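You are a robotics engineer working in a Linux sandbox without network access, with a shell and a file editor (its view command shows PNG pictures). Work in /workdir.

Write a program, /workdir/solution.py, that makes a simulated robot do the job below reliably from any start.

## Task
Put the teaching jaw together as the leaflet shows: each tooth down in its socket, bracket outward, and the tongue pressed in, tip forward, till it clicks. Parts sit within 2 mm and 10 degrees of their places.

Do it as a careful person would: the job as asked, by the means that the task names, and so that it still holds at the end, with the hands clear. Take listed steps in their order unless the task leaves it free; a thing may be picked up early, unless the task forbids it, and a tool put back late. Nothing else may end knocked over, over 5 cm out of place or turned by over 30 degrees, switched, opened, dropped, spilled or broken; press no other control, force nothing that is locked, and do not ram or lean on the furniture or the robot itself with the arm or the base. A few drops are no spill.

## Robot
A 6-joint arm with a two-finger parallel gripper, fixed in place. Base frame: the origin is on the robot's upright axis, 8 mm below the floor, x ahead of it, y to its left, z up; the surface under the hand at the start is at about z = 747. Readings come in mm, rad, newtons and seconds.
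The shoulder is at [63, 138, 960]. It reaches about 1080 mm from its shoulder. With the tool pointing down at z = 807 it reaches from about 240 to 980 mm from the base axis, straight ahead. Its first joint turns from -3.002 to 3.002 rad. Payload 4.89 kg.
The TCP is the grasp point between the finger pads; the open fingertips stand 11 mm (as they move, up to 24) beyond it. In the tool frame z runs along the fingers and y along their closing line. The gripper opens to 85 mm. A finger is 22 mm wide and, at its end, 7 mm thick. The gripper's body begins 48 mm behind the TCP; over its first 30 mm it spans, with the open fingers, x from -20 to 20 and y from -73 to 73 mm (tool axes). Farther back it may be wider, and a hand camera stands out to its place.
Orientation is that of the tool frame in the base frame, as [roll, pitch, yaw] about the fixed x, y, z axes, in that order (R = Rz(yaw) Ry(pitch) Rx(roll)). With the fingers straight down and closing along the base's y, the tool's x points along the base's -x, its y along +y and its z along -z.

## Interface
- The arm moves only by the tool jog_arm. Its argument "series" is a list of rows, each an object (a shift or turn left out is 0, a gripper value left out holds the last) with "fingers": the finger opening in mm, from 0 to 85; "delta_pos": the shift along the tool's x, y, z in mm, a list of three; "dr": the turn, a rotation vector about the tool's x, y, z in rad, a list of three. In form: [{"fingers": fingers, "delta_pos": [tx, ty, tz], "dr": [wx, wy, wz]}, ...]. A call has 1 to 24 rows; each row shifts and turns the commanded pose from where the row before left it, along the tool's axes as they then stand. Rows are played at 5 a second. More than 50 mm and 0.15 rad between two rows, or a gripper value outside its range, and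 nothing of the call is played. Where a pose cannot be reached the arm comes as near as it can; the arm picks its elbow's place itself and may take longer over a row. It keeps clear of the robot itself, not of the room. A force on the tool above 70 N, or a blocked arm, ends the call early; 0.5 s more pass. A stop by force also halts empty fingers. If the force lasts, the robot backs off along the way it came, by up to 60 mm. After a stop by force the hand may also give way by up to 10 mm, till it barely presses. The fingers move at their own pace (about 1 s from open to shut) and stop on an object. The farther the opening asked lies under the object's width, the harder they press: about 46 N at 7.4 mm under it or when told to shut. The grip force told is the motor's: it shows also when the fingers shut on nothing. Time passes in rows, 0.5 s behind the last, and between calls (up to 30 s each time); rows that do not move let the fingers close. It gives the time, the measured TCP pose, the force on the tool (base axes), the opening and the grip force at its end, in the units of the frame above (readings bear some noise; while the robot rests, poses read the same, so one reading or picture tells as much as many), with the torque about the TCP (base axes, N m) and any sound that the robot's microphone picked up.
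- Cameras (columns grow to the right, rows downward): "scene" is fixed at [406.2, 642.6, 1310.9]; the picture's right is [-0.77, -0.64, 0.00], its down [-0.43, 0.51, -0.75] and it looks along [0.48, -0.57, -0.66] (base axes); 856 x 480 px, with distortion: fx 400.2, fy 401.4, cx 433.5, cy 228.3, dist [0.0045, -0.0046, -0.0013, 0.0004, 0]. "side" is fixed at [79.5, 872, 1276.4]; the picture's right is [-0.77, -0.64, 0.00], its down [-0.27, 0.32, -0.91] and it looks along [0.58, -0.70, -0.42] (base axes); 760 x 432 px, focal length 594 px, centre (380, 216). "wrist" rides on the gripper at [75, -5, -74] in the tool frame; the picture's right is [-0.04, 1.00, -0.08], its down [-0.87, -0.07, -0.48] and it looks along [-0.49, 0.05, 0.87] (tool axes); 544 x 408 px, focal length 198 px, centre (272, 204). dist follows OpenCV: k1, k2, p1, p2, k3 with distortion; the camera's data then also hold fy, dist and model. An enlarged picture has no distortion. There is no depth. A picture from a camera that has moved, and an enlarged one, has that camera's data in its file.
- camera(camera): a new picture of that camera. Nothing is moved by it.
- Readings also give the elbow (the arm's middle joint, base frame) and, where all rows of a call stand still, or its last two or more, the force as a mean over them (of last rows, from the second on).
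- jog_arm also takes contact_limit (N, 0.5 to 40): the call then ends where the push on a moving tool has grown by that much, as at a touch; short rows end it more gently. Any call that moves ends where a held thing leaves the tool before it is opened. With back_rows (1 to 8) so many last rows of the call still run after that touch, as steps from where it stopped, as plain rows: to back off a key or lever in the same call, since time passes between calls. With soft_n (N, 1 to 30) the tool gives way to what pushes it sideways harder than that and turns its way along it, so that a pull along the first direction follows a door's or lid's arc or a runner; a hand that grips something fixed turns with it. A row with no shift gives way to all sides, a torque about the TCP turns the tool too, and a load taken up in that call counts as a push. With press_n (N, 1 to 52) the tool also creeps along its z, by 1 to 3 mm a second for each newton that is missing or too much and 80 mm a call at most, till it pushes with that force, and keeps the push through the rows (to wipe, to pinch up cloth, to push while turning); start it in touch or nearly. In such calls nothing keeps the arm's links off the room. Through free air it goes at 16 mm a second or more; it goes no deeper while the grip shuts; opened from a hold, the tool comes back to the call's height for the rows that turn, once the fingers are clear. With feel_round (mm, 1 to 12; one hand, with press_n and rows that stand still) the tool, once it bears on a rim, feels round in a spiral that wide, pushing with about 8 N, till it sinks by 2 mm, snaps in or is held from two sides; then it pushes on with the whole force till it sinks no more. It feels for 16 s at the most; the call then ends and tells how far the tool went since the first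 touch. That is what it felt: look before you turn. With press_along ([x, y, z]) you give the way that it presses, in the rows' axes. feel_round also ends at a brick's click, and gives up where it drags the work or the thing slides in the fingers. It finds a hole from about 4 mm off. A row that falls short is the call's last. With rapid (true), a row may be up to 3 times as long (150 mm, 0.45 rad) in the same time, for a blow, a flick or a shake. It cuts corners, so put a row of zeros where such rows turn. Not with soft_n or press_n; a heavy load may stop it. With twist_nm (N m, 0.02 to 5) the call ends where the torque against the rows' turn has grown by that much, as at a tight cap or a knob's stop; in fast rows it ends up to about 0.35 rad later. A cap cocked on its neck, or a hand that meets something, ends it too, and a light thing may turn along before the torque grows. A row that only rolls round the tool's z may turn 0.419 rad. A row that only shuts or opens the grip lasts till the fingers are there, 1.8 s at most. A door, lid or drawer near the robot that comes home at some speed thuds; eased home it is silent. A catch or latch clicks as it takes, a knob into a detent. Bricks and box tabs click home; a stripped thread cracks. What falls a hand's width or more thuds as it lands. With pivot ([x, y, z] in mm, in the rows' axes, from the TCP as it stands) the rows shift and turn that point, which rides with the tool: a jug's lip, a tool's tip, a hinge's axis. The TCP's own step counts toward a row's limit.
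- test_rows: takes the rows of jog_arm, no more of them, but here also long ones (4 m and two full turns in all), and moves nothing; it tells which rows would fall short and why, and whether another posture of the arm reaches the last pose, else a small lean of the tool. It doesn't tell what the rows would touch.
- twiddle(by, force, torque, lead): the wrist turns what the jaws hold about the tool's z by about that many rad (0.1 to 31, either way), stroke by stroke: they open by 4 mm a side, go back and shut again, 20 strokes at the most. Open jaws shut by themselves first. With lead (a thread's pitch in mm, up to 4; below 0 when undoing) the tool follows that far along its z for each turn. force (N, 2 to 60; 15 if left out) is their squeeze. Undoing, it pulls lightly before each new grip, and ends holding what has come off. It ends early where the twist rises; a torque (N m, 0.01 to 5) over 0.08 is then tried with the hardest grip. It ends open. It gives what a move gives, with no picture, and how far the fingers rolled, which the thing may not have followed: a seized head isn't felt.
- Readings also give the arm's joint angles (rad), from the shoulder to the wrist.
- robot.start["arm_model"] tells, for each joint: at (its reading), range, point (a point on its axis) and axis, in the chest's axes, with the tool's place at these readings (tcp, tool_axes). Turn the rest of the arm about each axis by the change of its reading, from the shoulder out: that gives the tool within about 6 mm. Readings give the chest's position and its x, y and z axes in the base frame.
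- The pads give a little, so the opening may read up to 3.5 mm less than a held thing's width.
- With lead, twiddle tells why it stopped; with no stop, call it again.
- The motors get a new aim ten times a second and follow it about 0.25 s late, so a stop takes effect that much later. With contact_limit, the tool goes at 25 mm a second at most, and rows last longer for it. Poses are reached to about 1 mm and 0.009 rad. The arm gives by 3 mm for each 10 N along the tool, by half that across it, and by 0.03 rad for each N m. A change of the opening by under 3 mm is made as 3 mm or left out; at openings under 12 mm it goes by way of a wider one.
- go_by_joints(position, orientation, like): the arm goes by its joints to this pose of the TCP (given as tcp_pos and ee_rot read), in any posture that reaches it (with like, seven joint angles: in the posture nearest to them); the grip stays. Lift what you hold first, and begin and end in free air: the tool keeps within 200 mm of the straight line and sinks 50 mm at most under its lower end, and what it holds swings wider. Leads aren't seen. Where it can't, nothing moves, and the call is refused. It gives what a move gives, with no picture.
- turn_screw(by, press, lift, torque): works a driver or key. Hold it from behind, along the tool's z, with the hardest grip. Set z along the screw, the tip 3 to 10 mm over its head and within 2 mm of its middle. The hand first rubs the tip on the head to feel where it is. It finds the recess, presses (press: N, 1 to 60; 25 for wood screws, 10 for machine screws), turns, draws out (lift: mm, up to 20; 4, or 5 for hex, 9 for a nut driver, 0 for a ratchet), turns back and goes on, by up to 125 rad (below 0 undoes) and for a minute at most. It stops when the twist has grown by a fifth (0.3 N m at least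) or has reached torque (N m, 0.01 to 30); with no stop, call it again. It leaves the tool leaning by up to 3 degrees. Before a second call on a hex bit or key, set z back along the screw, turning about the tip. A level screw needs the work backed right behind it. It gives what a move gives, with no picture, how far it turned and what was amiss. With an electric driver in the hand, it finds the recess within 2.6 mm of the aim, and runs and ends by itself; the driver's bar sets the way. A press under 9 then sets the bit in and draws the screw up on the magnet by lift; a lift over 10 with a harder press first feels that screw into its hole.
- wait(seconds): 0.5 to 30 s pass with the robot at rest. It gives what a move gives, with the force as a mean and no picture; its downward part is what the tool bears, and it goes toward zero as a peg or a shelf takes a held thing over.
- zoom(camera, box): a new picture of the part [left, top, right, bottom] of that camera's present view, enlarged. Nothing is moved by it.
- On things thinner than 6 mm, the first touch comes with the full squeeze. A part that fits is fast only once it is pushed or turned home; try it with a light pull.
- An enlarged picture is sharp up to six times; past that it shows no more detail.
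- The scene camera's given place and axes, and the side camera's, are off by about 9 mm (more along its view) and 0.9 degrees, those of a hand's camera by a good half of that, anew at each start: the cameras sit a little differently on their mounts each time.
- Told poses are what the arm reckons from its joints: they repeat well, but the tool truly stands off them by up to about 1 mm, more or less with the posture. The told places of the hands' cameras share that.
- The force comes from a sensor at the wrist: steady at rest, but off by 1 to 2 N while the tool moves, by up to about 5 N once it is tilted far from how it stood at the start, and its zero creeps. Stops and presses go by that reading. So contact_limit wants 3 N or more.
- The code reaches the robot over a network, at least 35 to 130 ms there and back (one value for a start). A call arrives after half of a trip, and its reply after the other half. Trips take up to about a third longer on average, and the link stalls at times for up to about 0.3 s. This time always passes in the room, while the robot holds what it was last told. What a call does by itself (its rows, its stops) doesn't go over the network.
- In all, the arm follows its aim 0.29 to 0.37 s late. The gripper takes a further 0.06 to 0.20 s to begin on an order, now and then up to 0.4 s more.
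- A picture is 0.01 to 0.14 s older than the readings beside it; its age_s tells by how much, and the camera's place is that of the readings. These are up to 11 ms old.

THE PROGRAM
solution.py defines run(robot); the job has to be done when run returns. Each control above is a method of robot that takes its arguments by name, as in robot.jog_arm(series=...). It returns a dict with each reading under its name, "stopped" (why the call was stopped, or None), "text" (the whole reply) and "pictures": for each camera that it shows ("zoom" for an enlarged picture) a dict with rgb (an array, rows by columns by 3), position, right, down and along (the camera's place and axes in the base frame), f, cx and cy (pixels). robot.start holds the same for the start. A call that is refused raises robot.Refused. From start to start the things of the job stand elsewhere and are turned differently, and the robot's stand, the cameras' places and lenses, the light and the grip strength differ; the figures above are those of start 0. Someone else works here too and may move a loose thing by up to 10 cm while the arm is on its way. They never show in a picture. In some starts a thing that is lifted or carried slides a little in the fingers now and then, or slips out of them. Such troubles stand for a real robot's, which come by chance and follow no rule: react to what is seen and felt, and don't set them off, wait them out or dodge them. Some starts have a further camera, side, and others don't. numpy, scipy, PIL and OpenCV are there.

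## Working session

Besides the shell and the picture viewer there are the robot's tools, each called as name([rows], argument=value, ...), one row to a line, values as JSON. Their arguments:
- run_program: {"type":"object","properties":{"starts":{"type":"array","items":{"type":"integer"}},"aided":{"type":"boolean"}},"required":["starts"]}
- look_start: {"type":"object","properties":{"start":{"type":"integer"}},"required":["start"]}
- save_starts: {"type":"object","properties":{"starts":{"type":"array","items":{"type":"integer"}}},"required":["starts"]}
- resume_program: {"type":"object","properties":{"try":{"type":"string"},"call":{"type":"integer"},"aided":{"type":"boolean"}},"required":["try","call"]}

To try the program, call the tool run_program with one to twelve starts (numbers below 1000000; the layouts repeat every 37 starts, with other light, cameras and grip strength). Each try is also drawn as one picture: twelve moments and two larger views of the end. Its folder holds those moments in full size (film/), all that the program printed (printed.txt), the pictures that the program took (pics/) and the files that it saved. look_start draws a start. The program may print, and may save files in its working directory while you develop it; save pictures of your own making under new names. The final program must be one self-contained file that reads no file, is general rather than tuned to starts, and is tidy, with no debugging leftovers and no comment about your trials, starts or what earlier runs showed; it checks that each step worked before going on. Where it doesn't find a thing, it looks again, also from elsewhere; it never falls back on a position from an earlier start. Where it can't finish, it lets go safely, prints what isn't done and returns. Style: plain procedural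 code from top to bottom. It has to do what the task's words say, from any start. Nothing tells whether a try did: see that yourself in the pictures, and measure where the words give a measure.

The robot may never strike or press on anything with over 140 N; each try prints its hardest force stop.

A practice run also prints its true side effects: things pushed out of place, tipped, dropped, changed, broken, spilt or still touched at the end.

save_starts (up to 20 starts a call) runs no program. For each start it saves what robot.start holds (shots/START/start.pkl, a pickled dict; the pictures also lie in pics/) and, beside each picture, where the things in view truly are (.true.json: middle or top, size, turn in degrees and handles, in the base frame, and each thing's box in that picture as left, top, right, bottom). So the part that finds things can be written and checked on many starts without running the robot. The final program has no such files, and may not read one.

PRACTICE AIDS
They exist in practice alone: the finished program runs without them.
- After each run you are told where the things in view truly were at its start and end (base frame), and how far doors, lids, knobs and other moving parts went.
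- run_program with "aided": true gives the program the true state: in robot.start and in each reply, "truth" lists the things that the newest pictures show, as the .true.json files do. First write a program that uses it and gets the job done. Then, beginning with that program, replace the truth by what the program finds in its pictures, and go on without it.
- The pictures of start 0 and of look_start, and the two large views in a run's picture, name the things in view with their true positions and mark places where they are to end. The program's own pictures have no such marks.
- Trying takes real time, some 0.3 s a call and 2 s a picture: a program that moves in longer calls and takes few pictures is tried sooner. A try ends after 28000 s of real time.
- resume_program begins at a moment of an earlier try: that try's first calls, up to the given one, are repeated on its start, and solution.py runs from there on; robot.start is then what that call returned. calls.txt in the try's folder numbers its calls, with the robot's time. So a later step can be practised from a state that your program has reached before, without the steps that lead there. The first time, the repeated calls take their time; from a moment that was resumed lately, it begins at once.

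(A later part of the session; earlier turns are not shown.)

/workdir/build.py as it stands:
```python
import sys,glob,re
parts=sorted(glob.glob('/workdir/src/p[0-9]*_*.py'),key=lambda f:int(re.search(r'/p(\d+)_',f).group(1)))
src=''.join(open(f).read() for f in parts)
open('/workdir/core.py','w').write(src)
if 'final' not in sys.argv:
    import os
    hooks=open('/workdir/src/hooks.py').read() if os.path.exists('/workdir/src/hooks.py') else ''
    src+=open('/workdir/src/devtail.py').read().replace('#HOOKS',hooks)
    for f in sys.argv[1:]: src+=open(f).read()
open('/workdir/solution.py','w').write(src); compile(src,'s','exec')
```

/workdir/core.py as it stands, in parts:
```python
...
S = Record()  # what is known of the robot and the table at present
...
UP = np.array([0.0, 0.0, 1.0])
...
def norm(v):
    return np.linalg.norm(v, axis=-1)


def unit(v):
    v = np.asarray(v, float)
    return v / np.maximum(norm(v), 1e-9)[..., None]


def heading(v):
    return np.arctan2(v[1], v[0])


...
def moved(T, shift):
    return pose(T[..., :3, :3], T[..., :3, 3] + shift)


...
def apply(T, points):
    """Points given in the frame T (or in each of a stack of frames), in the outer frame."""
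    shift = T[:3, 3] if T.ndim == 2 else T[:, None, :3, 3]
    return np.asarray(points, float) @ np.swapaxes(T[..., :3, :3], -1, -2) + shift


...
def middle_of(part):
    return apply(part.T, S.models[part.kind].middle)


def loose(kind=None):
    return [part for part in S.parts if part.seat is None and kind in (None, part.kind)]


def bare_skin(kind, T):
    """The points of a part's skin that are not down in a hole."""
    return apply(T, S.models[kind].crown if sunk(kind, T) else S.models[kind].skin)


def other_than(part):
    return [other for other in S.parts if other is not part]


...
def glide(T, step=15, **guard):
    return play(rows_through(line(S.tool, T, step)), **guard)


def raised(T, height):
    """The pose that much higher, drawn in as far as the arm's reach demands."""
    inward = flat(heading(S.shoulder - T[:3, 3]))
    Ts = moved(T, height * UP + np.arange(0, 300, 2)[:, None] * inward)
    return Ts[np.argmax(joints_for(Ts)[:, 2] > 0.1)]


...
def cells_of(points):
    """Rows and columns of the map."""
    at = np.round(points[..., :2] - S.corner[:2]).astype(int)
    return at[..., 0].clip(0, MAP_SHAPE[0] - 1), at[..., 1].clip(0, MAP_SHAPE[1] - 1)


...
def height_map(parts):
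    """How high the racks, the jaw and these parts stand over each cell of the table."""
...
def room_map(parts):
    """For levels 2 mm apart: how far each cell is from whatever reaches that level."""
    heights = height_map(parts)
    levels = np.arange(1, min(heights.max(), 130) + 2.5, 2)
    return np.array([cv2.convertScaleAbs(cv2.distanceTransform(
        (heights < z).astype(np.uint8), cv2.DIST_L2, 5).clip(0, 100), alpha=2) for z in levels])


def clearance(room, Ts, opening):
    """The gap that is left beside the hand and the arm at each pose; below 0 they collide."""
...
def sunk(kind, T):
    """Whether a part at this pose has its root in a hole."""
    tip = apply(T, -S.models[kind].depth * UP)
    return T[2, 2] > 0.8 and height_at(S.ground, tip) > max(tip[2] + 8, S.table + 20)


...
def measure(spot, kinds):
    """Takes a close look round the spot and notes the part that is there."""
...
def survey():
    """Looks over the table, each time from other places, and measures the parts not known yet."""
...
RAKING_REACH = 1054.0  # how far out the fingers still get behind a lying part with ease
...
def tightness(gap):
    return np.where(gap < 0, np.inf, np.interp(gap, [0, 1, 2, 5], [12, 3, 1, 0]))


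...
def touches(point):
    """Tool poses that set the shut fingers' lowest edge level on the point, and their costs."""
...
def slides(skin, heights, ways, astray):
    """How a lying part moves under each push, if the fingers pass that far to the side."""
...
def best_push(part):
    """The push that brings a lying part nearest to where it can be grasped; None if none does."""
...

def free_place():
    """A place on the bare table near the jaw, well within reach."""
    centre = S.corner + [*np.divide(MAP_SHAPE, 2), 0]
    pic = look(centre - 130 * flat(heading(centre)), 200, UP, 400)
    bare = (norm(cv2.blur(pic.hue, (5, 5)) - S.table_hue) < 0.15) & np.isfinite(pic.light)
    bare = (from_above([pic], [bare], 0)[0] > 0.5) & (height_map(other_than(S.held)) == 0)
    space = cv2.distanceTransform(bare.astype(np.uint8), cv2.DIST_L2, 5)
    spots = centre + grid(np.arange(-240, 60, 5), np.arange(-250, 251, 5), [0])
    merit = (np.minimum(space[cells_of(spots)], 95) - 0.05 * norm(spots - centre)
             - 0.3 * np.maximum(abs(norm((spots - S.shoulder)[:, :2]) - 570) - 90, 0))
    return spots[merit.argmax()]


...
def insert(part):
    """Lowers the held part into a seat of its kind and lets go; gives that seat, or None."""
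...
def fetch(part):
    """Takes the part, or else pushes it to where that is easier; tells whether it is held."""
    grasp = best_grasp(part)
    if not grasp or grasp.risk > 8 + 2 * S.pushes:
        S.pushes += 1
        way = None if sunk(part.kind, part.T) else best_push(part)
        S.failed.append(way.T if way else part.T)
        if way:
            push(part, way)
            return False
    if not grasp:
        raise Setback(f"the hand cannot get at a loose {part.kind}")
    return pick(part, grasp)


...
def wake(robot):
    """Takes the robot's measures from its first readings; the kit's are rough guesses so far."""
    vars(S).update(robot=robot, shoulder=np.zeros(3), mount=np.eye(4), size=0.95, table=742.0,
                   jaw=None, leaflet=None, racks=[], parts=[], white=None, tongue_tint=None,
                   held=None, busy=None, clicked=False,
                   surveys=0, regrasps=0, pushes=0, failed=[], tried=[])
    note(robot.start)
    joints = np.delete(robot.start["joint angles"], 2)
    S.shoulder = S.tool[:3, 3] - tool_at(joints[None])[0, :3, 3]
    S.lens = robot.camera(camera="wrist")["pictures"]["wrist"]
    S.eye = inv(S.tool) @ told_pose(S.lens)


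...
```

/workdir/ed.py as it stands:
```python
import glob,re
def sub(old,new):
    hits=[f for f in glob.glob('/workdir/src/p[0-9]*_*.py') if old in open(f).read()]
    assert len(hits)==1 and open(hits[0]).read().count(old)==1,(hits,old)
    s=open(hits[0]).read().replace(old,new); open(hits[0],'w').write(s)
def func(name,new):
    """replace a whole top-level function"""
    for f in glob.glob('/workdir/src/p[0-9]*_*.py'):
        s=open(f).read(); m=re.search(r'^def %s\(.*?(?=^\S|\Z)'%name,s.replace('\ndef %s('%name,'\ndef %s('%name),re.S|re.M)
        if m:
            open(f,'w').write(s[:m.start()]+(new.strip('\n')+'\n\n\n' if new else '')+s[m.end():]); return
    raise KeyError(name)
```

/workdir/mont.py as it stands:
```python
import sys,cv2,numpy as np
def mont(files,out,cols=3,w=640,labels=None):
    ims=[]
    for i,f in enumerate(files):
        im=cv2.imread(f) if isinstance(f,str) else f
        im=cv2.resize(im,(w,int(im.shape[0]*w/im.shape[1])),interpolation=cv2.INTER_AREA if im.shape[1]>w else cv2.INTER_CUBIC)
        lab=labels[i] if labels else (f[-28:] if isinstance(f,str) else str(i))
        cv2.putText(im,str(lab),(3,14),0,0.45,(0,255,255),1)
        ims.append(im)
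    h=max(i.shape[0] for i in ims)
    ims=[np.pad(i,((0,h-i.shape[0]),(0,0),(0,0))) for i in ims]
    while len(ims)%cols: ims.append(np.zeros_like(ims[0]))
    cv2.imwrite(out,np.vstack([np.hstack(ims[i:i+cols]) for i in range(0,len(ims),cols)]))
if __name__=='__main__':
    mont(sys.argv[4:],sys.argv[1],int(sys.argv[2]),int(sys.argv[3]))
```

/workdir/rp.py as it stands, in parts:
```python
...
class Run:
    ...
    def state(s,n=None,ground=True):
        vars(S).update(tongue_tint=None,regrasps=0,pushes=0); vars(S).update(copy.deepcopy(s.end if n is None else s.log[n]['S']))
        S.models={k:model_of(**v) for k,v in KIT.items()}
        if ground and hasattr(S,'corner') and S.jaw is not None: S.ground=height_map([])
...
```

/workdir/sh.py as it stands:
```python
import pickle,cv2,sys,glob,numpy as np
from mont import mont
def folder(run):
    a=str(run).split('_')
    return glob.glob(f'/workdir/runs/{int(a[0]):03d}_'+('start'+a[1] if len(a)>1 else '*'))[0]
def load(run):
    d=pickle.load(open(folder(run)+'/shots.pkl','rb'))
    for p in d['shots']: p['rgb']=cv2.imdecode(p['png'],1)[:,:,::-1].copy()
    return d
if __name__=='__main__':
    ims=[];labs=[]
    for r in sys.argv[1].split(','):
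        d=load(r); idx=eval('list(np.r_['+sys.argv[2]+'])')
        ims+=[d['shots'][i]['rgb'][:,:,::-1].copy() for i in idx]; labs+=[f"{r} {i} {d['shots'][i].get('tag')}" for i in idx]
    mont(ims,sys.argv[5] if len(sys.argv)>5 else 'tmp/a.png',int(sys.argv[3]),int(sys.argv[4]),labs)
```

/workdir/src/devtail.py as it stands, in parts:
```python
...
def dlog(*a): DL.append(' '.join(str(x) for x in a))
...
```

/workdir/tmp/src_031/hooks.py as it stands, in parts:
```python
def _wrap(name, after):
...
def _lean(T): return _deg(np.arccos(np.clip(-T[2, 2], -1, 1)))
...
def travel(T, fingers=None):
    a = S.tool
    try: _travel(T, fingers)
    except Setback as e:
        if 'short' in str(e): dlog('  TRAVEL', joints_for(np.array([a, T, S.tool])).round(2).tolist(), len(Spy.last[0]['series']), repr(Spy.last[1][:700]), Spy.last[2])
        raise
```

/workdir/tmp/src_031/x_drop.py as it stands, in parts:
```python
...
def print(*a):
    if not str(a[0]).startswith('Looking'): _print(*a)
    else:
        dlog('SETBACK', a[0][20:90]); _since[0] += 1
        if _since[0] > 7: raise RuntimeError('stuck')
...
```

```bash
cd /workdir && cat > p2.py <<'EOF'
from rp import *
import core
r=Run('32_126')
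def lean(T): return int(np.degrees(np.arccos(-T[2,2])))
W=[]
_p=core.pushes
def pushes(aim,room,h):
    ws=_p(aim,room,h)
    for w in ws: w.aim=aim
    W.extend(ws); return ws
core.pushes=pushes
for n in (127,137):
  for sh in (0,33):
    r.state(n); S.failed=[]; W.clear()
    k=S.racks[0]; S.racks[0]=k+sh*unit(k[1]-k[0]); S.ground=height_map([])
    p=max(loose('incisor'),key=lambda p:middle_of(p)[0])
    w=best_push(p)
    skin=bare_skin(p.kind,p.T); heights=np.where(height_map([p])>S.ground,height_map([p]),0); foot=skin.mean(0)
    print(n,sh,len(W),'foot',foot,norm((foot-S.shoulder)[:2]))
    for w in sorted(W,key=lambda w:w.cost)[:14]:
        M=slides(skin,heights,[w],0)[0]
        print('  %.0f'%w.cost,'along %.0f h %.0f'%((w.aim-foot)[:2]@p.T[:2,2],w.aim[2]-S.table),w.shift[:2],lean(w.T),'->',(apply(M,foot)-foot)[:2],'%.0f'%np.degrees(heading(M[:,0])),'%.0f'%norm((apply(M,foot)-S.shoulder)[:2]))
EOF
python3 p2.py
```

```text
127 0 15 foot [890.58 663.1  743.03] 1062.990786236251
  479 along -8 h 10 [-5.85 10.48] 40 -> [-2.09  5.41] 2 1065
  480 along -8 h 10 [-8.77 15.72] 40 -> [-3.04  8.31] 3 1066
  480 along -18 h 10 [-5.85 10.48] 40 -> [-2.16  6.74] 1 1066
  480 along -18 h 10 [-8.77 15.72] 40 -> [-2.93  9.83] 1 1067
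  480 along -8 h 10 [-12.67  22.7 ] 40 -> [-4.02 12.78] 2 1068
  482 along -8 h 10 [-2.96 11.63] 40 -> [-0.19  7.42] 1 1067
  483 along 0 h 10 [-2.96 11.63] 40 -> [-0.19  7.51] 1 1068
  484 along 0 h 10 [ 0.13 12.  ] 40 -> [1.56 8.5 ] 4 1070
  484 along 0 h 10 [-4.44 17.44] 40 -> [-0.3  11.74] 2 1070
  485 along 0 h 10 [ 3.21 11.56] 40 -> [3.4  8.06] 5 1071
  488 along 14 h 10 [12.  0.] 41 -> [6.08 1.47] 10 1069
  488 along 0 h 10 [ 6.07 10.35] 40 -> [4.73 7.14] 8 1071
  488 along 7 h 10 [8.53 8.44] 41 -> [5.76 6.01] 10 1071
  489 along 14 h 10 [11.6   3.08] 41 -> [7.23 3.23] 11 1071
127 33 180 foot [890.58 663.1  743.03] 1062.990786236251
  81 along -18 h 3 [ -0.39 -11.99] 44 -> [-1.3  -7.04] 9 1058
  82 along 0 h 3 [  8.43 -15.9 ] 43 -> [ 1.84 -9.08] 5 1059
  82 along -8 h 3 [  8.43 -15.9 ] 43 -> [ 1.7  -7.87] 5 1059
  83 along -18 h 3 [  8.43 -15.9 ] 42 -> [ 2.17 -8.02] 7 1060
  84 along -18 h 3 [  2.71 -11.69] 43 -> [ 0.1  -6.08] 7 1059
  85 along -8 h 10 [  4.06 -17.54] 41 -> [ -0.33 -13.04] -1 1055
  87 along 14 h 3 [  5.62 -10.6 ] 44 -> [ 1.13 -6.01] 1 1060
  87 along 0 h 7 [  8.43 -15.9 ] 42 -> [ 1.35 -7.3 ] 0 1060
  87 along 7 h 3 [  5.62 -10.6 ] 44 -> [ 1.21 -6.26] 2 1060
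  87 along 0 h 3 [  5.62 -10.6 ] 43 -> [ 1.12 -5.49] 3 1060
  88 along -8 h 10 [  2.71 -11.69] 41 -> [-0.16 -8.65] -0 1057
  88 along -18 h 3 [  5.62 -10.6 ] 42 -> [ 1.5  -5.21] 4 1061
  88 along -8 h 3 [ 17.68 -19.07] 40 -> [10.48 -7.19] -6 1067
  88 along -8 h 3 [  5.62 -10.6 ] 43 -> [ 0.95 -4.34] 3 1061
137 0 0 foot [887.82 672.6  742.66] 1066.79895201511
137 33 110 foot [887.82 672.6  742.66] 1066.79895201511
  84 along -18 h 3 [ 12.18 -22.97] 44 -> [  3.26 -12.74] 9 1061
  89 along -18 h 3 [  8.43 -15.9 ] 44 -> [ 2.3  -8.45] 6 1063
  90 along -8 h 3 [  8.43 -15.9 ] 45 -> [ 1.42 -6.57] 4 1064
  92 along 7 h 7 [  8.43 -15.9 ] 45 -> [ 0.99 -5.67] -1 1064
  92 along 0 h 7 [  8.43 -15.9 ] 44 -> [ 0.97 -5.45] -0 1064
  92 along 14 h 7 [  8.43 -15.9 ] 45 -> [ 0.99 -5.9 ] -2 1064
  93 along -8 h 7 [  2.71 -11.69] 45 -> [-0.11 -4.73] 1 1064
  93 along -18 h 3 [  5.62 -10.6 ] 44 -> [ 1.64 -5.47] 4 1065
  94 along -18 h 3 [ 17.68 -19.07] 42 -> [10.18 -7.24] -7 1070
  94 along -18 h 10 [-17.29   5.  ] 45 -> [-0.92 -0.  ] 1 1066
  95 along -18 h 10 [-24.98   7.23] 45 -> [-0.44 -0.  ] 0 1066
  95 along -18 h 10 [-11.53   3.33] 45 -> [-0.61 -0.  ] 0 1066
  95 along -18 h 7 [ -3.46 -11.49] 45 -> [-2.22 -5.52] 6 1062
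  95 along -8 h 3 [  5.62 -10.6 ] 45 -> [ 0.75 -3.32] 2 1065
```

```bash
cd /workdir && cat > tmp/e2.py <<'EOF'
import sys; sys.path.insert(0,'/workdir')
from ed import *
sub('''def free_place():''','''def best_shove(part):
    """A push that moves the rack in front of a part some 3 cm off; None if there is none."""
    spot, heights, room = middle_of(part), height_map(S.parts), room_map(S.parts)
    for rack in S.racks:
        for a, b in zip(rack, np.roll(rack, 1, 0)):
            wall, outward = (a + b) / 2, unit(a + b - 2 * rack.mean(0))
            lane = 2 * rack.mean(0) - np.linspace(a, b) - np.arange(5, 40)[:, None, None] * outward
            if (0 < (spot - wall) @ outward < 60 and norm(spot - wall) < norm(a - wall) + 50
                    and outward @ unit(spot) > 0.2 and not heights[cells_of(lane)].any()):
                Ts, cost = map(np.concatenate, zip(*[
                    touches(wall + aside * unit(a - b) + 20 * outward - 15 * UP)
                    for aside in (0, 20, -20, 40, -40)]))
                cost += tightness(clearance(room, Ts, 0)) + 0.1 * norm(Ts[:, :3, 3] - wall)
                if np.isfinite(cost).any():
                    return Record(T=Ts[cost.argmin()], shift=-48 * outward)
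    return None


def free_place():''')
func('push','''
def push(way):
    """Brings the shut fingers down beside a thing, slides it along, and lifts them."""
    travel(raised(way.T, 75), 0)
    if lower(raised(way.T, 25), 5) < 3 and lower(way.T, 2.5) < 6:
        lower(moved(S.tool, way.shift))
    glide(raised(S.tool, 45), 8)


def make_room(part):
    """Pushes a lying part into the open, or else a rack away from it; tells whether it could."""
    far = norm((middle_of(part) - S.shoulder)[:2]) > RAKING_REACH
    shove = (far or S.pushes > 3) and not S.shoved and best_shove(part)
    if shove:
        S.shoved = True
        push(shove)
        survey()
        return True
    way = best_push(part)
    S.failed.append(way.T if way else part.T)
    if way:
        push(way)
        S.parts = other_than(part)
        measure(middle_of(part) + 0.6 * way.shift, [part.kind])
    return bool(way)
''')
sub('''        way = None if sunk(part.kind, part.T) else best_push(part)
        S.failed.append(way.T if way else part.T)
        if way:
            push(part, way)
            return False
    if not grasp:
''','''        if not sunk(part.kind, part.T) and make_room(part):
            return False
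        S.failed.append(part.T)
    if not grasp:
''')
sub('''    S.failed.append(way.T if way else part.T)
    if way:
        push(way)''','''    if way:
        S.failed.append(way.T)
        push(way)''')
sub("held=None, busy=None, clicked=False,","held=None, busy=None, clicked=False, shoved=False,")
EOF
python3 tmp/e2.py && cat >> src/hooks.py <<'EOF'
_wrap('best_shove', lambda r, a, b: 'None' if r is None else 'lean %d shift %s at %s' % (_lean(r.T), r.shift, r.T[:3, 3]))
_lower = lower
def lower(T, step=4):
    a = S.tool; r = _lower(T, step)
    if norm((T - a)[:2, 3]) > 11 and abs((T - a)[2, 3]) < 1: dlog('  slide', (T - a)[:2, 3], 'went', (S.tool - a)[:2, 3], 'F', S.force)
    return r
EOF
python3 build.py && sed -n 60,72p runs/032_start126/dlog.txt | cut -c1-100; python3 mkres.py 32_126:127 32_126:137
```

```text
check_hold c344 #123 [-0.2  0.  -0.5] 1deg | was  d[0.  0.2 0.8] tilt 0/1 yaw 0 | now  d[-0.3  0.2  
insert c342 #123 seat 2 lean 40 rel [-0.2  0.3  4. ] 0deg 0.4s
inspect c351 #125 miss 0.6 score 0.81 [ 1.1  0.4 -0.3] 3deg | seen  d[ 1.   0.7 -0.2] tilt 3/0 yaw 0
best_grasp c357 #128 incisor [897.3 656.6 744.2] tilt 83: None 1.4s
best_push c357 #128 lean 40 shift [-5.8 10.5  0. ] from [897.3 656.6 744.2] 5.7s
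  ident #128 [893.8 662.9 744.2] incisor 0.79  d[-0.5  0.3  0.4] tilt 82/83  0.2s
best_grasp c368 #131 incisor [803.  732.3 743.9] tilt 83: cost 10.6 lean 44 w 20.1 +14 y[0.1 0.9 0.5
check_hold c375 #132 [-0.1  0.5 -2.9] 18deg | was  d[-3.7  0.3  2.4] tilt 0/18 yaw 2 | now  d[-0.3  
check_hold c377 #133 [-0.1 -0.1  0.4] 1deg | was  d[-0.2  1.  -0.7] tilt 0/1 yaw 0 | now  d[-0.3  0.
insert c374 #132 seat 0 lean 39 rel [-0.2  0.5  4.8] 0deg 0.5s
inspect c384 #135 miss 0.3 score 0.81 [ 0.4 -0.4 -0.3] 1deg | seen  d[-0.5  0.4 -0.2] tilt 0/0 yaw 0
best_grasp c390 #138 incisor [894.3 665.8 743.9] tilt 83: None 1.4s
best_push c390 #138 None 3.8s
032_start126 357 666.9 s zoom ['still_seated', 'check_jaw', 'look', 'photo']
032_start126 390 735.4 s zoom ['still_seated', 'check_jaw', 'look', 'photo']
```

resume_program(try="032_start126", call=357, aided=true)

```text
start 126: the program ran to its end; ended at 1031 s after 173 calls; force stops 0; side effects: none; picture: runs/033_start126/film.png
truly, at the start (base frame, mm): teaching jaw middle [707.0, 364.0, 762.0], turned -102.0 degrees; incisor middle [890.0, 665.0, 742.0], turned -26.0 degrees; incisor middle [800.0, 743.0, 742.0], turned -51.0 degrees; incisor middle [555.0, 204.0, 742.0], turned 114.0 degrees; incisor middle [737.0, 167.0, 772.0], turned 91.0 degrees; canine tooth middle [756.0, 643.0, 775.0], turned -125.0 degrees; canine tooth middle [672.0, 114.0, 775.0], turned 88.0 degrees; premolar middle [700.0, 659.0, 770.0], turned 74.0 degrees; premolar middle [542.0, 312.0, 745.0], turned 180.0 degrees; premolar middle [740.0, 585.0, 770.0], turned 74.0 degrees; premolar middle [851.0, 253.0, 745.0], turned 102.0 degrees; large molar middle [520.0, 509.0, 762.0], turned 30.0 degrees; large molar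 middle [730.0, 107.0, 771.0], turned -7.0 degrees; small molar middle [679.0, 174.0, 769.0], turned -89.0 degrees; small molar middle [683.0, 601.0, 770.0], turned 84.0 degrees; model tongue middle [790.0, 96.0, 778.0], turned 175.0 degrees
truly, at the end (base frame, mm): teaching jaw middle [707.0, 364.0, 762.0], turned -102.0 degrees; incisor middle [644.0, 388.0, 788.0], turned -115.0 degrees; incisor middle [640.0, 370.0, 788.0], turned -90.0 degrees; incisor middle [643.0, 351.0, 788.0], turned -70.0 degrees; incisor middle [655.0, 403.0, 788.0], turned -134.0 degrees; canine tooth middle [653.0, 333.0, 791.0], turned -52.0 degrees; canine tooth middle [671.0, 416.0, 791.0], turned -151.0 degrees; premolar middle [716.0, 430.0, 787.0], turned -172.0 degrees; premolar middle [688.0, 301.0, 787.0], turned -37.0 degrees; premolar middle [693.0, 425.0, 787.0], turned -162.0 degrees; premolar middle [669.0, 315.0, 787.0], turned -42.0 degrees; large molar middle [714.0, 287.0, 786.0], turned -25.0 degrees; large molar middle [746.0, 432.0, 786.0], turned 179.0 degrees; small molar middle [746.0, 276.0, 785.0], turned -12.0 degrees; small molar middle [779.0, 429.0, 785.0], turned 170.0 degrees; model tongue middle [736.0, 358.0, 778.0], turned -103.0 degrees
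The jaw is put together.
```

```bash
cd /workdir; cut -c1-150 runs/033_start126/dlog.txt | head -60
```

```text
best_grasp c3 #0 incisor [897.3 656.6 744.2] tilt 83: None 1.4s
best_shove c3 #0 lean 17 shift [-46.2  12.9  -0. ] at [854.6 584.7 781.8] 0.4s
  slide [-46.2  12.9] went [-14.3   4. ] F [-1.6  0.3 -0.3]
survey c8 #0 lack [0, 0, 0, 0, 0, 0] racks 2 1.5s
best_grasp c20 #6 incisor [897.3 656.6 744.2] tilt 83: None 1.2s
best_push c20 #6 lean 41 shift [  4.1 -17.5   0. ] from [897.3 656.6 744.2] 5.5s
  slide [  4.1 -17.5] went [  4.2 -18. ] F [-2.2  1.1  0.8]
  ident #6 [899.8 646.  744.2] incisor 0.83  d[-1.2  0.2  0.7] tilt 82/83  0.2s
best_grasp c32 #9 incisor [803.  732.3 743.9] tilt 83: cost 10.6 lean 44 w 20.1 +14 y[0.1 0.9 0.5] z[ 0.7  0.3 -0.7] at [-1.6  0.5  7.4] 1.4s
check_hold c39 #10 [-0.2  0.5 -2.7] 18deg | was  d[-4.1  0.3  2. ] tilt 0/18 yaw 2 | now  d[-0.7  0.4 -0.3] tilt 17/18 yaw -1 | open 16.1 0.1s
check_hold c41 #11 [-0.1 -0.1  0.4] 0deg | was  d[-0.2  1.  -0.5] tilt 0/2 yaw 0 | now  d[-0.2  0.9 -0.2] tilt 0/2 yaw 0 | open 16.1 0.1s
insert c38 #10 seat 0 lean 40 rel [-0.  -0.1  5.7] 0deg 0.5s
inspect c48 #13 miss 0.3 score 0.82 [ 0.1 -0.1 -0.3] 1deg | seen  d[-0.6  0.6 -0.2] tilt 0/0 yaw 0 | seat  d[-0.9  0.8  0.1] tilt 0/0 yaw 0 0.2s
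best_grasp c54 #16 incisor [901.  643.1 744.1] tilt 83: None 1.3s
best_push c54 #16 lean 40 shift [  4.1 -17.5   0. ] from [901.  643.1 744.1] 6.6s
lower c55 #16 short -1.5 F[-1.3 -0.3 -0.2] 0.0s
  slide [  4.1 -17.5] went [  4.  -17.3] F [-2.1  1.8  2.2]
  ident #16 [903.4 632.5 744.1] incisor 0.83  d[-1.3 -0.2  0.7] tilt 82/83  0.2s
best_grasp c65 #19 incisor [902.6 628.4 744.2] tilt 83: None 1.5s
best_push c65 #19 lean 38 shift [-17.9 -59.4   0. ] from [902.6 628.4 744.2] 7.3s
  slide [-17.9 -59.4] went [-17.5 -58.4] F [-1.6  0.5 -0.4]
  ident #19 [891.9 592.8 744.2] incisor 0.83  d[-0.2 -0.1  0.4] tilt 82/83  0.2s
best_grasp c76 #22 incisor [902.6 609.4 743.8] tilt 83: cost 32.9 lean 44 w 28.4 +14 y[ 0.1 -0.6  0.8] z[0.8 0.5 0.3] at [ 0.3  8.9 20.3] 1.4s
best_push c76 #22 lean 36 shift [-17.9 -59.4   0. ] from [902.6 609.4 743.8] 8.0s
  slide [-17.9 -59.4] went [-17.8 -60.4] F [-2.   1.3 -0.1]
  ident #22 [891.9 573.7 743.8] incisor 0.85  d[-0.3  0.5  0.6] tilt 82/83  0.2s
best_grasp c88 #25 incisor [858.4 560.9 744.1] tilt 83: cost 3.6 lean 54 w 19.8 +14 y[0.1 1.  0.2] z[ 0.5  0.1 -0.9] at [-4.4  0.3  4.3] 1.4s
lower c90 #26 short -1.4 F[-2.7  2.9  0.7] 0.0s
check_hold c95 #26 [ 0.1  0.2 -0.7] 1deg | was  d[0.3 0.8 1.6] tilt 0/1 yaw 1 | now  d[0.3 0.9 0.9] tilt 0/1 yaw 1 | open 17.6 0.1s
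insert c94 #26 seat 1 lean 29 rel [-0.3  0.5  4.3] 1deg 0.4s
inspect c102 #28 miss 0.6 score 0.79 [ 0.4 -0.3 -0.1] 3deg | seen  d[-0.2 -0.1  0.1] tilt 2/0 yaw -1 | seat  d[-1.   0.5  0.1] tilt 0/0 yaw 1 0.2s
best_grasp c108 #31 incisor [737.1 167.5 784. ] tilt 1: cost 3.2 lean 11 w 16.3 +14 y[ 1.  0. -0.] z[-0.   0.2 -1. ] at [-0.1 -5.7 17.6] 2.2s
check_hold c115 #32 [-0.  -0.1 -0. ] 1deg | was  d[-0.7  0.8 -0.5] tilt 0/1 yaw 4 | now  d[-0.7  0.6 -0.5] tilt 0/1 yaw 3 | open 16.3 0.0s
insert c114 #32 seat 3 lean 12 rel [-0.1  0.3 16.7] 0deg 0.4s
inspect c122 #34 miss 0.5 score 0.80 [ 1.1 -0.8 -0.2] 3deg | seen  d[ 0.2  0.  -0.1] tilt 2/0 yaw 0 | seat  d[-1.4  1.1  0.1] tilt 0/0 yaw 0 0.1s
best_grasp c128 #37 tongue [790.4  96.1 783.3] tilt 0: cost 0.5 lean 0 w 53.3 +14 y[-1. -0. -0.] z[ 0.  0. -1.] at [0.  7.1 2.6] 0.9s
check_hold c135 #38 [ 0.2 -0.   0.1] 0deg | was  d[0.  0.1 0.7] tilt 0/1 yaw 0 | now  d[0.3 0.  0.8] tilt 0/1 yaw 0 | open 53.2 0.0s
lower c139 #40 short 1.4 F[-1.  -1.1  0.1] 0.0s
insert c134 #38 seat 14 lean 0 rel [0.4 0.2 1.3] 0deg 0.4s
inspect c142 #40 miss 0.9 score 0.76 [1.1 0.4 0.9] 2deg | seen  d[ 0.4 -0.1 -0.1] tilt 1/0 yaw 0 | seat  d[-0.7 -0.3 -1.1] tilt 0/0 yaw 0 0.2s
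lower c149 #42 short 10.2 F[-1.2 -0.4  0.5] 0.0s
press c147 #42 True 0.4s
inspect c162 #42 miss 0.5 score 0.75 [ 1.2 -0.1 -0.5] 1deg | seen  d[0.5 0.6 0.5] tilt 0/0 yaw 0 | seat  d[-0.7  0.7  0.9] tilt 0/0 yaw 0 0.2s
FINAL worst mm, yaw, tilt [1.7 4.5 1. ]
cpu 47 pics 46 calls 173
jaw err [ 0.1  0.8 -0. ] size 0.9 table 0.8 lack [0, 0, 0, 0, 0, 0]
```

```bash
cd /workdir && cat > tmp/e3.py <<'EOF'
import sys; sys.path.insert(0,'/workdir')
from ed import *
sub('''def push(way):
    """Brings the shut fingers down beside a thing, slides it along, and lifts them."""''','''def push(way, force):
    """Brings the shut fingers down beside a thing and slides it along, with that force at most."""''')
sub('''        lower(moved(S.tool, way.shift))
''','''        glide(moved(S.tool, way.shift), 4, contact_limit=force)
''')
sub("push(shove)","push(shove, 25)")
sub("        push(way)\n","        push(way, 7)\n")
EOF
python3 tmp/e3.py && python3 - <<'EOF'
s=open('/workdir/src/hooks.py').read()
s=s[:s.index('_lower = lower')]+'''_glide = glide
def glide(T, step=15, **k):
    a = S.tool; r = _glide(T, step, **k)
    if k and norm((T - a)[:2, 3]) > 11 and abs((T - a)[2, 3]) < 1: dlog('  slide', (T - a)[:2, 3], 'went', (S.tool - a)[:2, 3], 'F', S.force)
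    return r
_wrap('map_racks', lambda r, a, b: S.shoved and str([k[:, :2].round().tolist() for k in S.racks]))
'''
open('/workdir/src/hooks.py','w').write(s)
EOF
python3 build.py && python3 mkres.py 32_126:127 32_126:137
```

```text
032_start126 357 666.9 s zoom ['still_seated', 'check_jaw', 'look', 'photo']
032_start126 390 735.4 s zoom ['still_seated', 'check_jaw', 'look', 'photo']
```

resume_program(try="032_start126", call=390, aided=true)

```text
start 126: the program ran to its end; ended at 1062 s after 153 calls; force stops 0; side effects: none; picture: runs/034_start126/film.png
truly, at the start (base frame, mm): teaching jaw middle [707.0, 364.0, 762.0], turned -102.0 degrees; incisor middle [890.0, 665.0, 742.0], turned -26.0 degrees; incisor middle [800.0, 743.0, 742.0], turned -51.0 degrees; incisor middle [555.0, 204.0, 742.0], turned 114.0 degrees; incisor middle [737.0, 167.0, 772.0], turned 91.0 degrees; canine tooth middle [756.0, 643.0, 775.0], turned -125.0 degrees; canine tooth middle [672.0, 114.0, 775.0], turned 88.0 degrees; premolar middle [700.0, 659.0, 770.0], turned 74.0 degrees; premolar middle [542.0, 312.0, 745.0], turned 180.0 degrees; premolar middle [740.0, 585.0, 770.0], turned 74.0 degrees; premolar middle [851.0, 253.0, 745.0], turned 102.0 degrees; large molar middle [520.0, 509.0, 762.0], turned 30.0 degrees; large molar middle [730.0, 107.0, 771.0], turned -7.0 degrees; small molar middle [679.0, 174.0, 769.0], turned -89.0 degrees; small molar middle [683.0, 601.0, 770.0], turned 84.0 degrees; model tongue middle [790.0, 96.0, 778.0], turned 175.0 degrees
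truly, at the end (base frame, mm): teaching jaw middle [707.0, 364.0, 762.0], turned -102.0 degrees; incisor middle [644.0, 388.0, 788.0], turned -115.0 degrees; incisor middle [640.0, 369.0, 788.0], turned -91.0 degrees; incisor middle [643.0, 351.0, 788.0], turned -70.0 degrees; incisor middle [655.0, 403.0, 788.0], turned -134.0 degrees; canine tooth middle [653.0, 333.0, 791.0], turned -52.0 degrees; canine tooth middle [671.0, 416.0, 791.0], turned -151.0 degrees; premolar middle [716.0, 430.0, 787.0], turned -172.0 degrees; premolar middle [688.0, 301.0, 787.0], turned -37.0 degrees; premolar middle [693.0, 425.0, 787.0], turned -162.0 degrees; premolar middle [669.0, 315.0, 787.0], turned -42.0 degrees; large molar middle [714.0, 287.0, 786.0], turned -25.0 degrees; large molar middle [745.0, 432.0, 786.0], turned 179.0 degrees; small molar middle [746.0, 276.0, 785.0], turned -12.0 degrees; small molar middle [780.0, 429.0, 785.0], turned 171.0 degrees; model tongue middle [736.0, 358.0, 778.0], turned -102.0 degrees
The jaw is put together.
```

```bash
cd /workdir; cut -c1-170 runs/034_start126/dlog.txt | grep -v "check_hold\|inspect\|ident" | head -60
```

```text
best_grasp c3 #0 incisor [894.3 665.8 743.9] tilt 83: None 1.6s
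best_shove c3 #0 lean 17 shift [-46.2  12.9  -0. ] at [854.6 584.7 781.8] 0.4s
  slide [-46.2  12.9] went [-44.8  11.5] F [ 2.2 -1.2 -0.5]
map_racks c20 #6 [[[814.0, 45.0], [574.0, 77.0], [595.0, 232.0], [835.0, 201.0]], [[777.0, 526.0], [545.0, 593.0], [587.0, 738.0], [819.0, 672.0]]] 0.6s
survey c8 #0 lack [0, 0, 0, 0, 0, 0] racks 2 1.8s
best_grasp c20 #6 incisor [894.3 665.8 743.9] tilt 83: None 1.5s
best_push c20 #6 lean 45 shift [ 12.2 -23.    0. ] from [894.3 665.8 743.9] 5.6s
lower c22 #6 short 5.4 F[-1.8  0.4  0.2] 0.0s
  slide [ 12.2 -23. ] went [  8.6 -15.8] F [-1.4 -0.1  0.6]
best_grasp c32 #9 incisor [897.3 657.5 743.9] tilt 83: None 1.4s
best_push c32 #9 lean 45 shift [  8.4 -15.9   0. ] from [897.3 657.5 743.9] 5.7s
lower c33 #9 short -1.2 F[-1.8  0.3  0. ] 0.0s
lower c34 #9 short 7.1 F[-1.6  0.5 -0.2] 0.0s
best_grasp c43 #12 incisor [897.3 657.6 744. ] tilt 83: None 1.5s
best_push c43 #12 lean 45 shift [  8.4 -15.9   0. ] from [897.3 657.6 744. ] 5.9s
lower c45 #12 short 5.5 F[-1.6  0.4 -0.2] 0.0s
  slide [  8.4 -15.9] went [  7.7 -14.4] F [-1.7  0.6 -0.2]
best_grasp c55 #15 incisor [893.5 648.9 744.2] tilt 83: cost 55.2 lean 44 w 54.1 +14 y[ 0.1 -0.2  1. ] z[0.8 0.6 0. ] at [-2.3  3.6  2.1] 1.5s
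best_push c55 #15 lean 40 shift [-34.3  20.6   0. ] from [893.5 648.9 744.2] 7.0s
  slide [-34.3  20.6] went [-34.2  21.8] F [-1.5  0.2 -0.5]
best_grasp c68 #18 incisor [864.  659.8 744.4] tilt 83: cost 6.3 lean 44 w 19.5 +8 y[0.1 1.  0.2] z[ 0.6  0.1 -0.8] at [-1.6 -0.7  7.7] 1.4s
insert c74 #19 seat 1 lean 40 rel [ 0.5 -0.1  8.9] 0deg 0.4s
best_grasp c88 #24 incisor [737.1 167.5 784. ] tilt 1: cost 3.0 lean 11 w 16.3 +14 y[ 1.  0. -0.] z[-0.   0.2 -1. ] at [-0.1 -5.7 17.6] 2.3s
insert c94 #25 seat 3 lean 12 rel [-0.4  0.4 16.8] 0deg 0.4s
best_grasp c108 #30 tongue [790.4  96.1 783.3] tilt 0: cost 0.5 lean 0 w 53.3 +14 y[-1. -0. -0.] z[ 0.  0. -1.] at [0.  7.1 2.6] 1.1s
lower c119 #33 short 1.5 F[-1.3  0.1  2.6] 0.0s
insert c114 #31 seat 14 lean 1 rel [ 0.2 -0.2  1.6] 0deg 0.4s
lower c129 #35 short 10.7 F[-1.1 -0.2  1.1] 0.0s
press c127 #35 True 0.4s
FINAL worst mm, yaw, tilt [1.7 4.5 5. ]
cpu 43 pics 39 calls 153
jaw err [ 0.3  0.8 -0. ] size 0.9 table 0.8 lack [0, 0, 0, 0, 0, 0]
```

```bash
cd /workdir && python3 - <<'EOF'
import sys; sys.path.insert(0,'/workdir')
from ed import *
sub("shift=-48 * outward","shift=-44 * outward")
EOF
python3 build.py final && awk 'length>100' solution.py; python3 build.py; cat summ.sh dl3.sh
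```

```text
#!/bin/bash
# summ.sh NNN
for d in $(ls -d runs/$1_start* | sort -V); do echo "== $d $(grep 'FINAL\|^cpu' $d/dlog.txt | tr '\n' ' ') laid $(grep -c '^lay_down' $d/dlog.txt) maxmiss $(grep '^inspect' $d/dlog.txt | head -n -2 | awk '{print $5}' | sort -g | tail -1)"; grep "best_push\|MOVED\| NO \|  ! \|FAILED\|^press.*False\|WRONG.*s$\|Error" $d/dlog.txt | cut -c1-${2:-110} | head -${3:-14}; done
#!/bin/bash
grep -v "^lower.*short -\?[0-2]\.\|^press\|^survey.*0, 0, 0, 0, 0, 0\|^lay_down\|^  ! \|^check_hold.* [0-3]deg\|^jaw err\|seat None" runs/$1/dlog.txt | sed -n "/${2:-.}/,\$p" | sed 's/ [0-9.]*s$//; s/| was.*| now/|/; s/| seat.*//; s/  */ /g; s/\[ /[/g; s/ c[0-9]* #/ #/; s/\([0-9][0-9][0-9]\)\.[0-9]*/\1/g; s/best_//' | cut -c1-${3:-130} | head -${4:-70}
```

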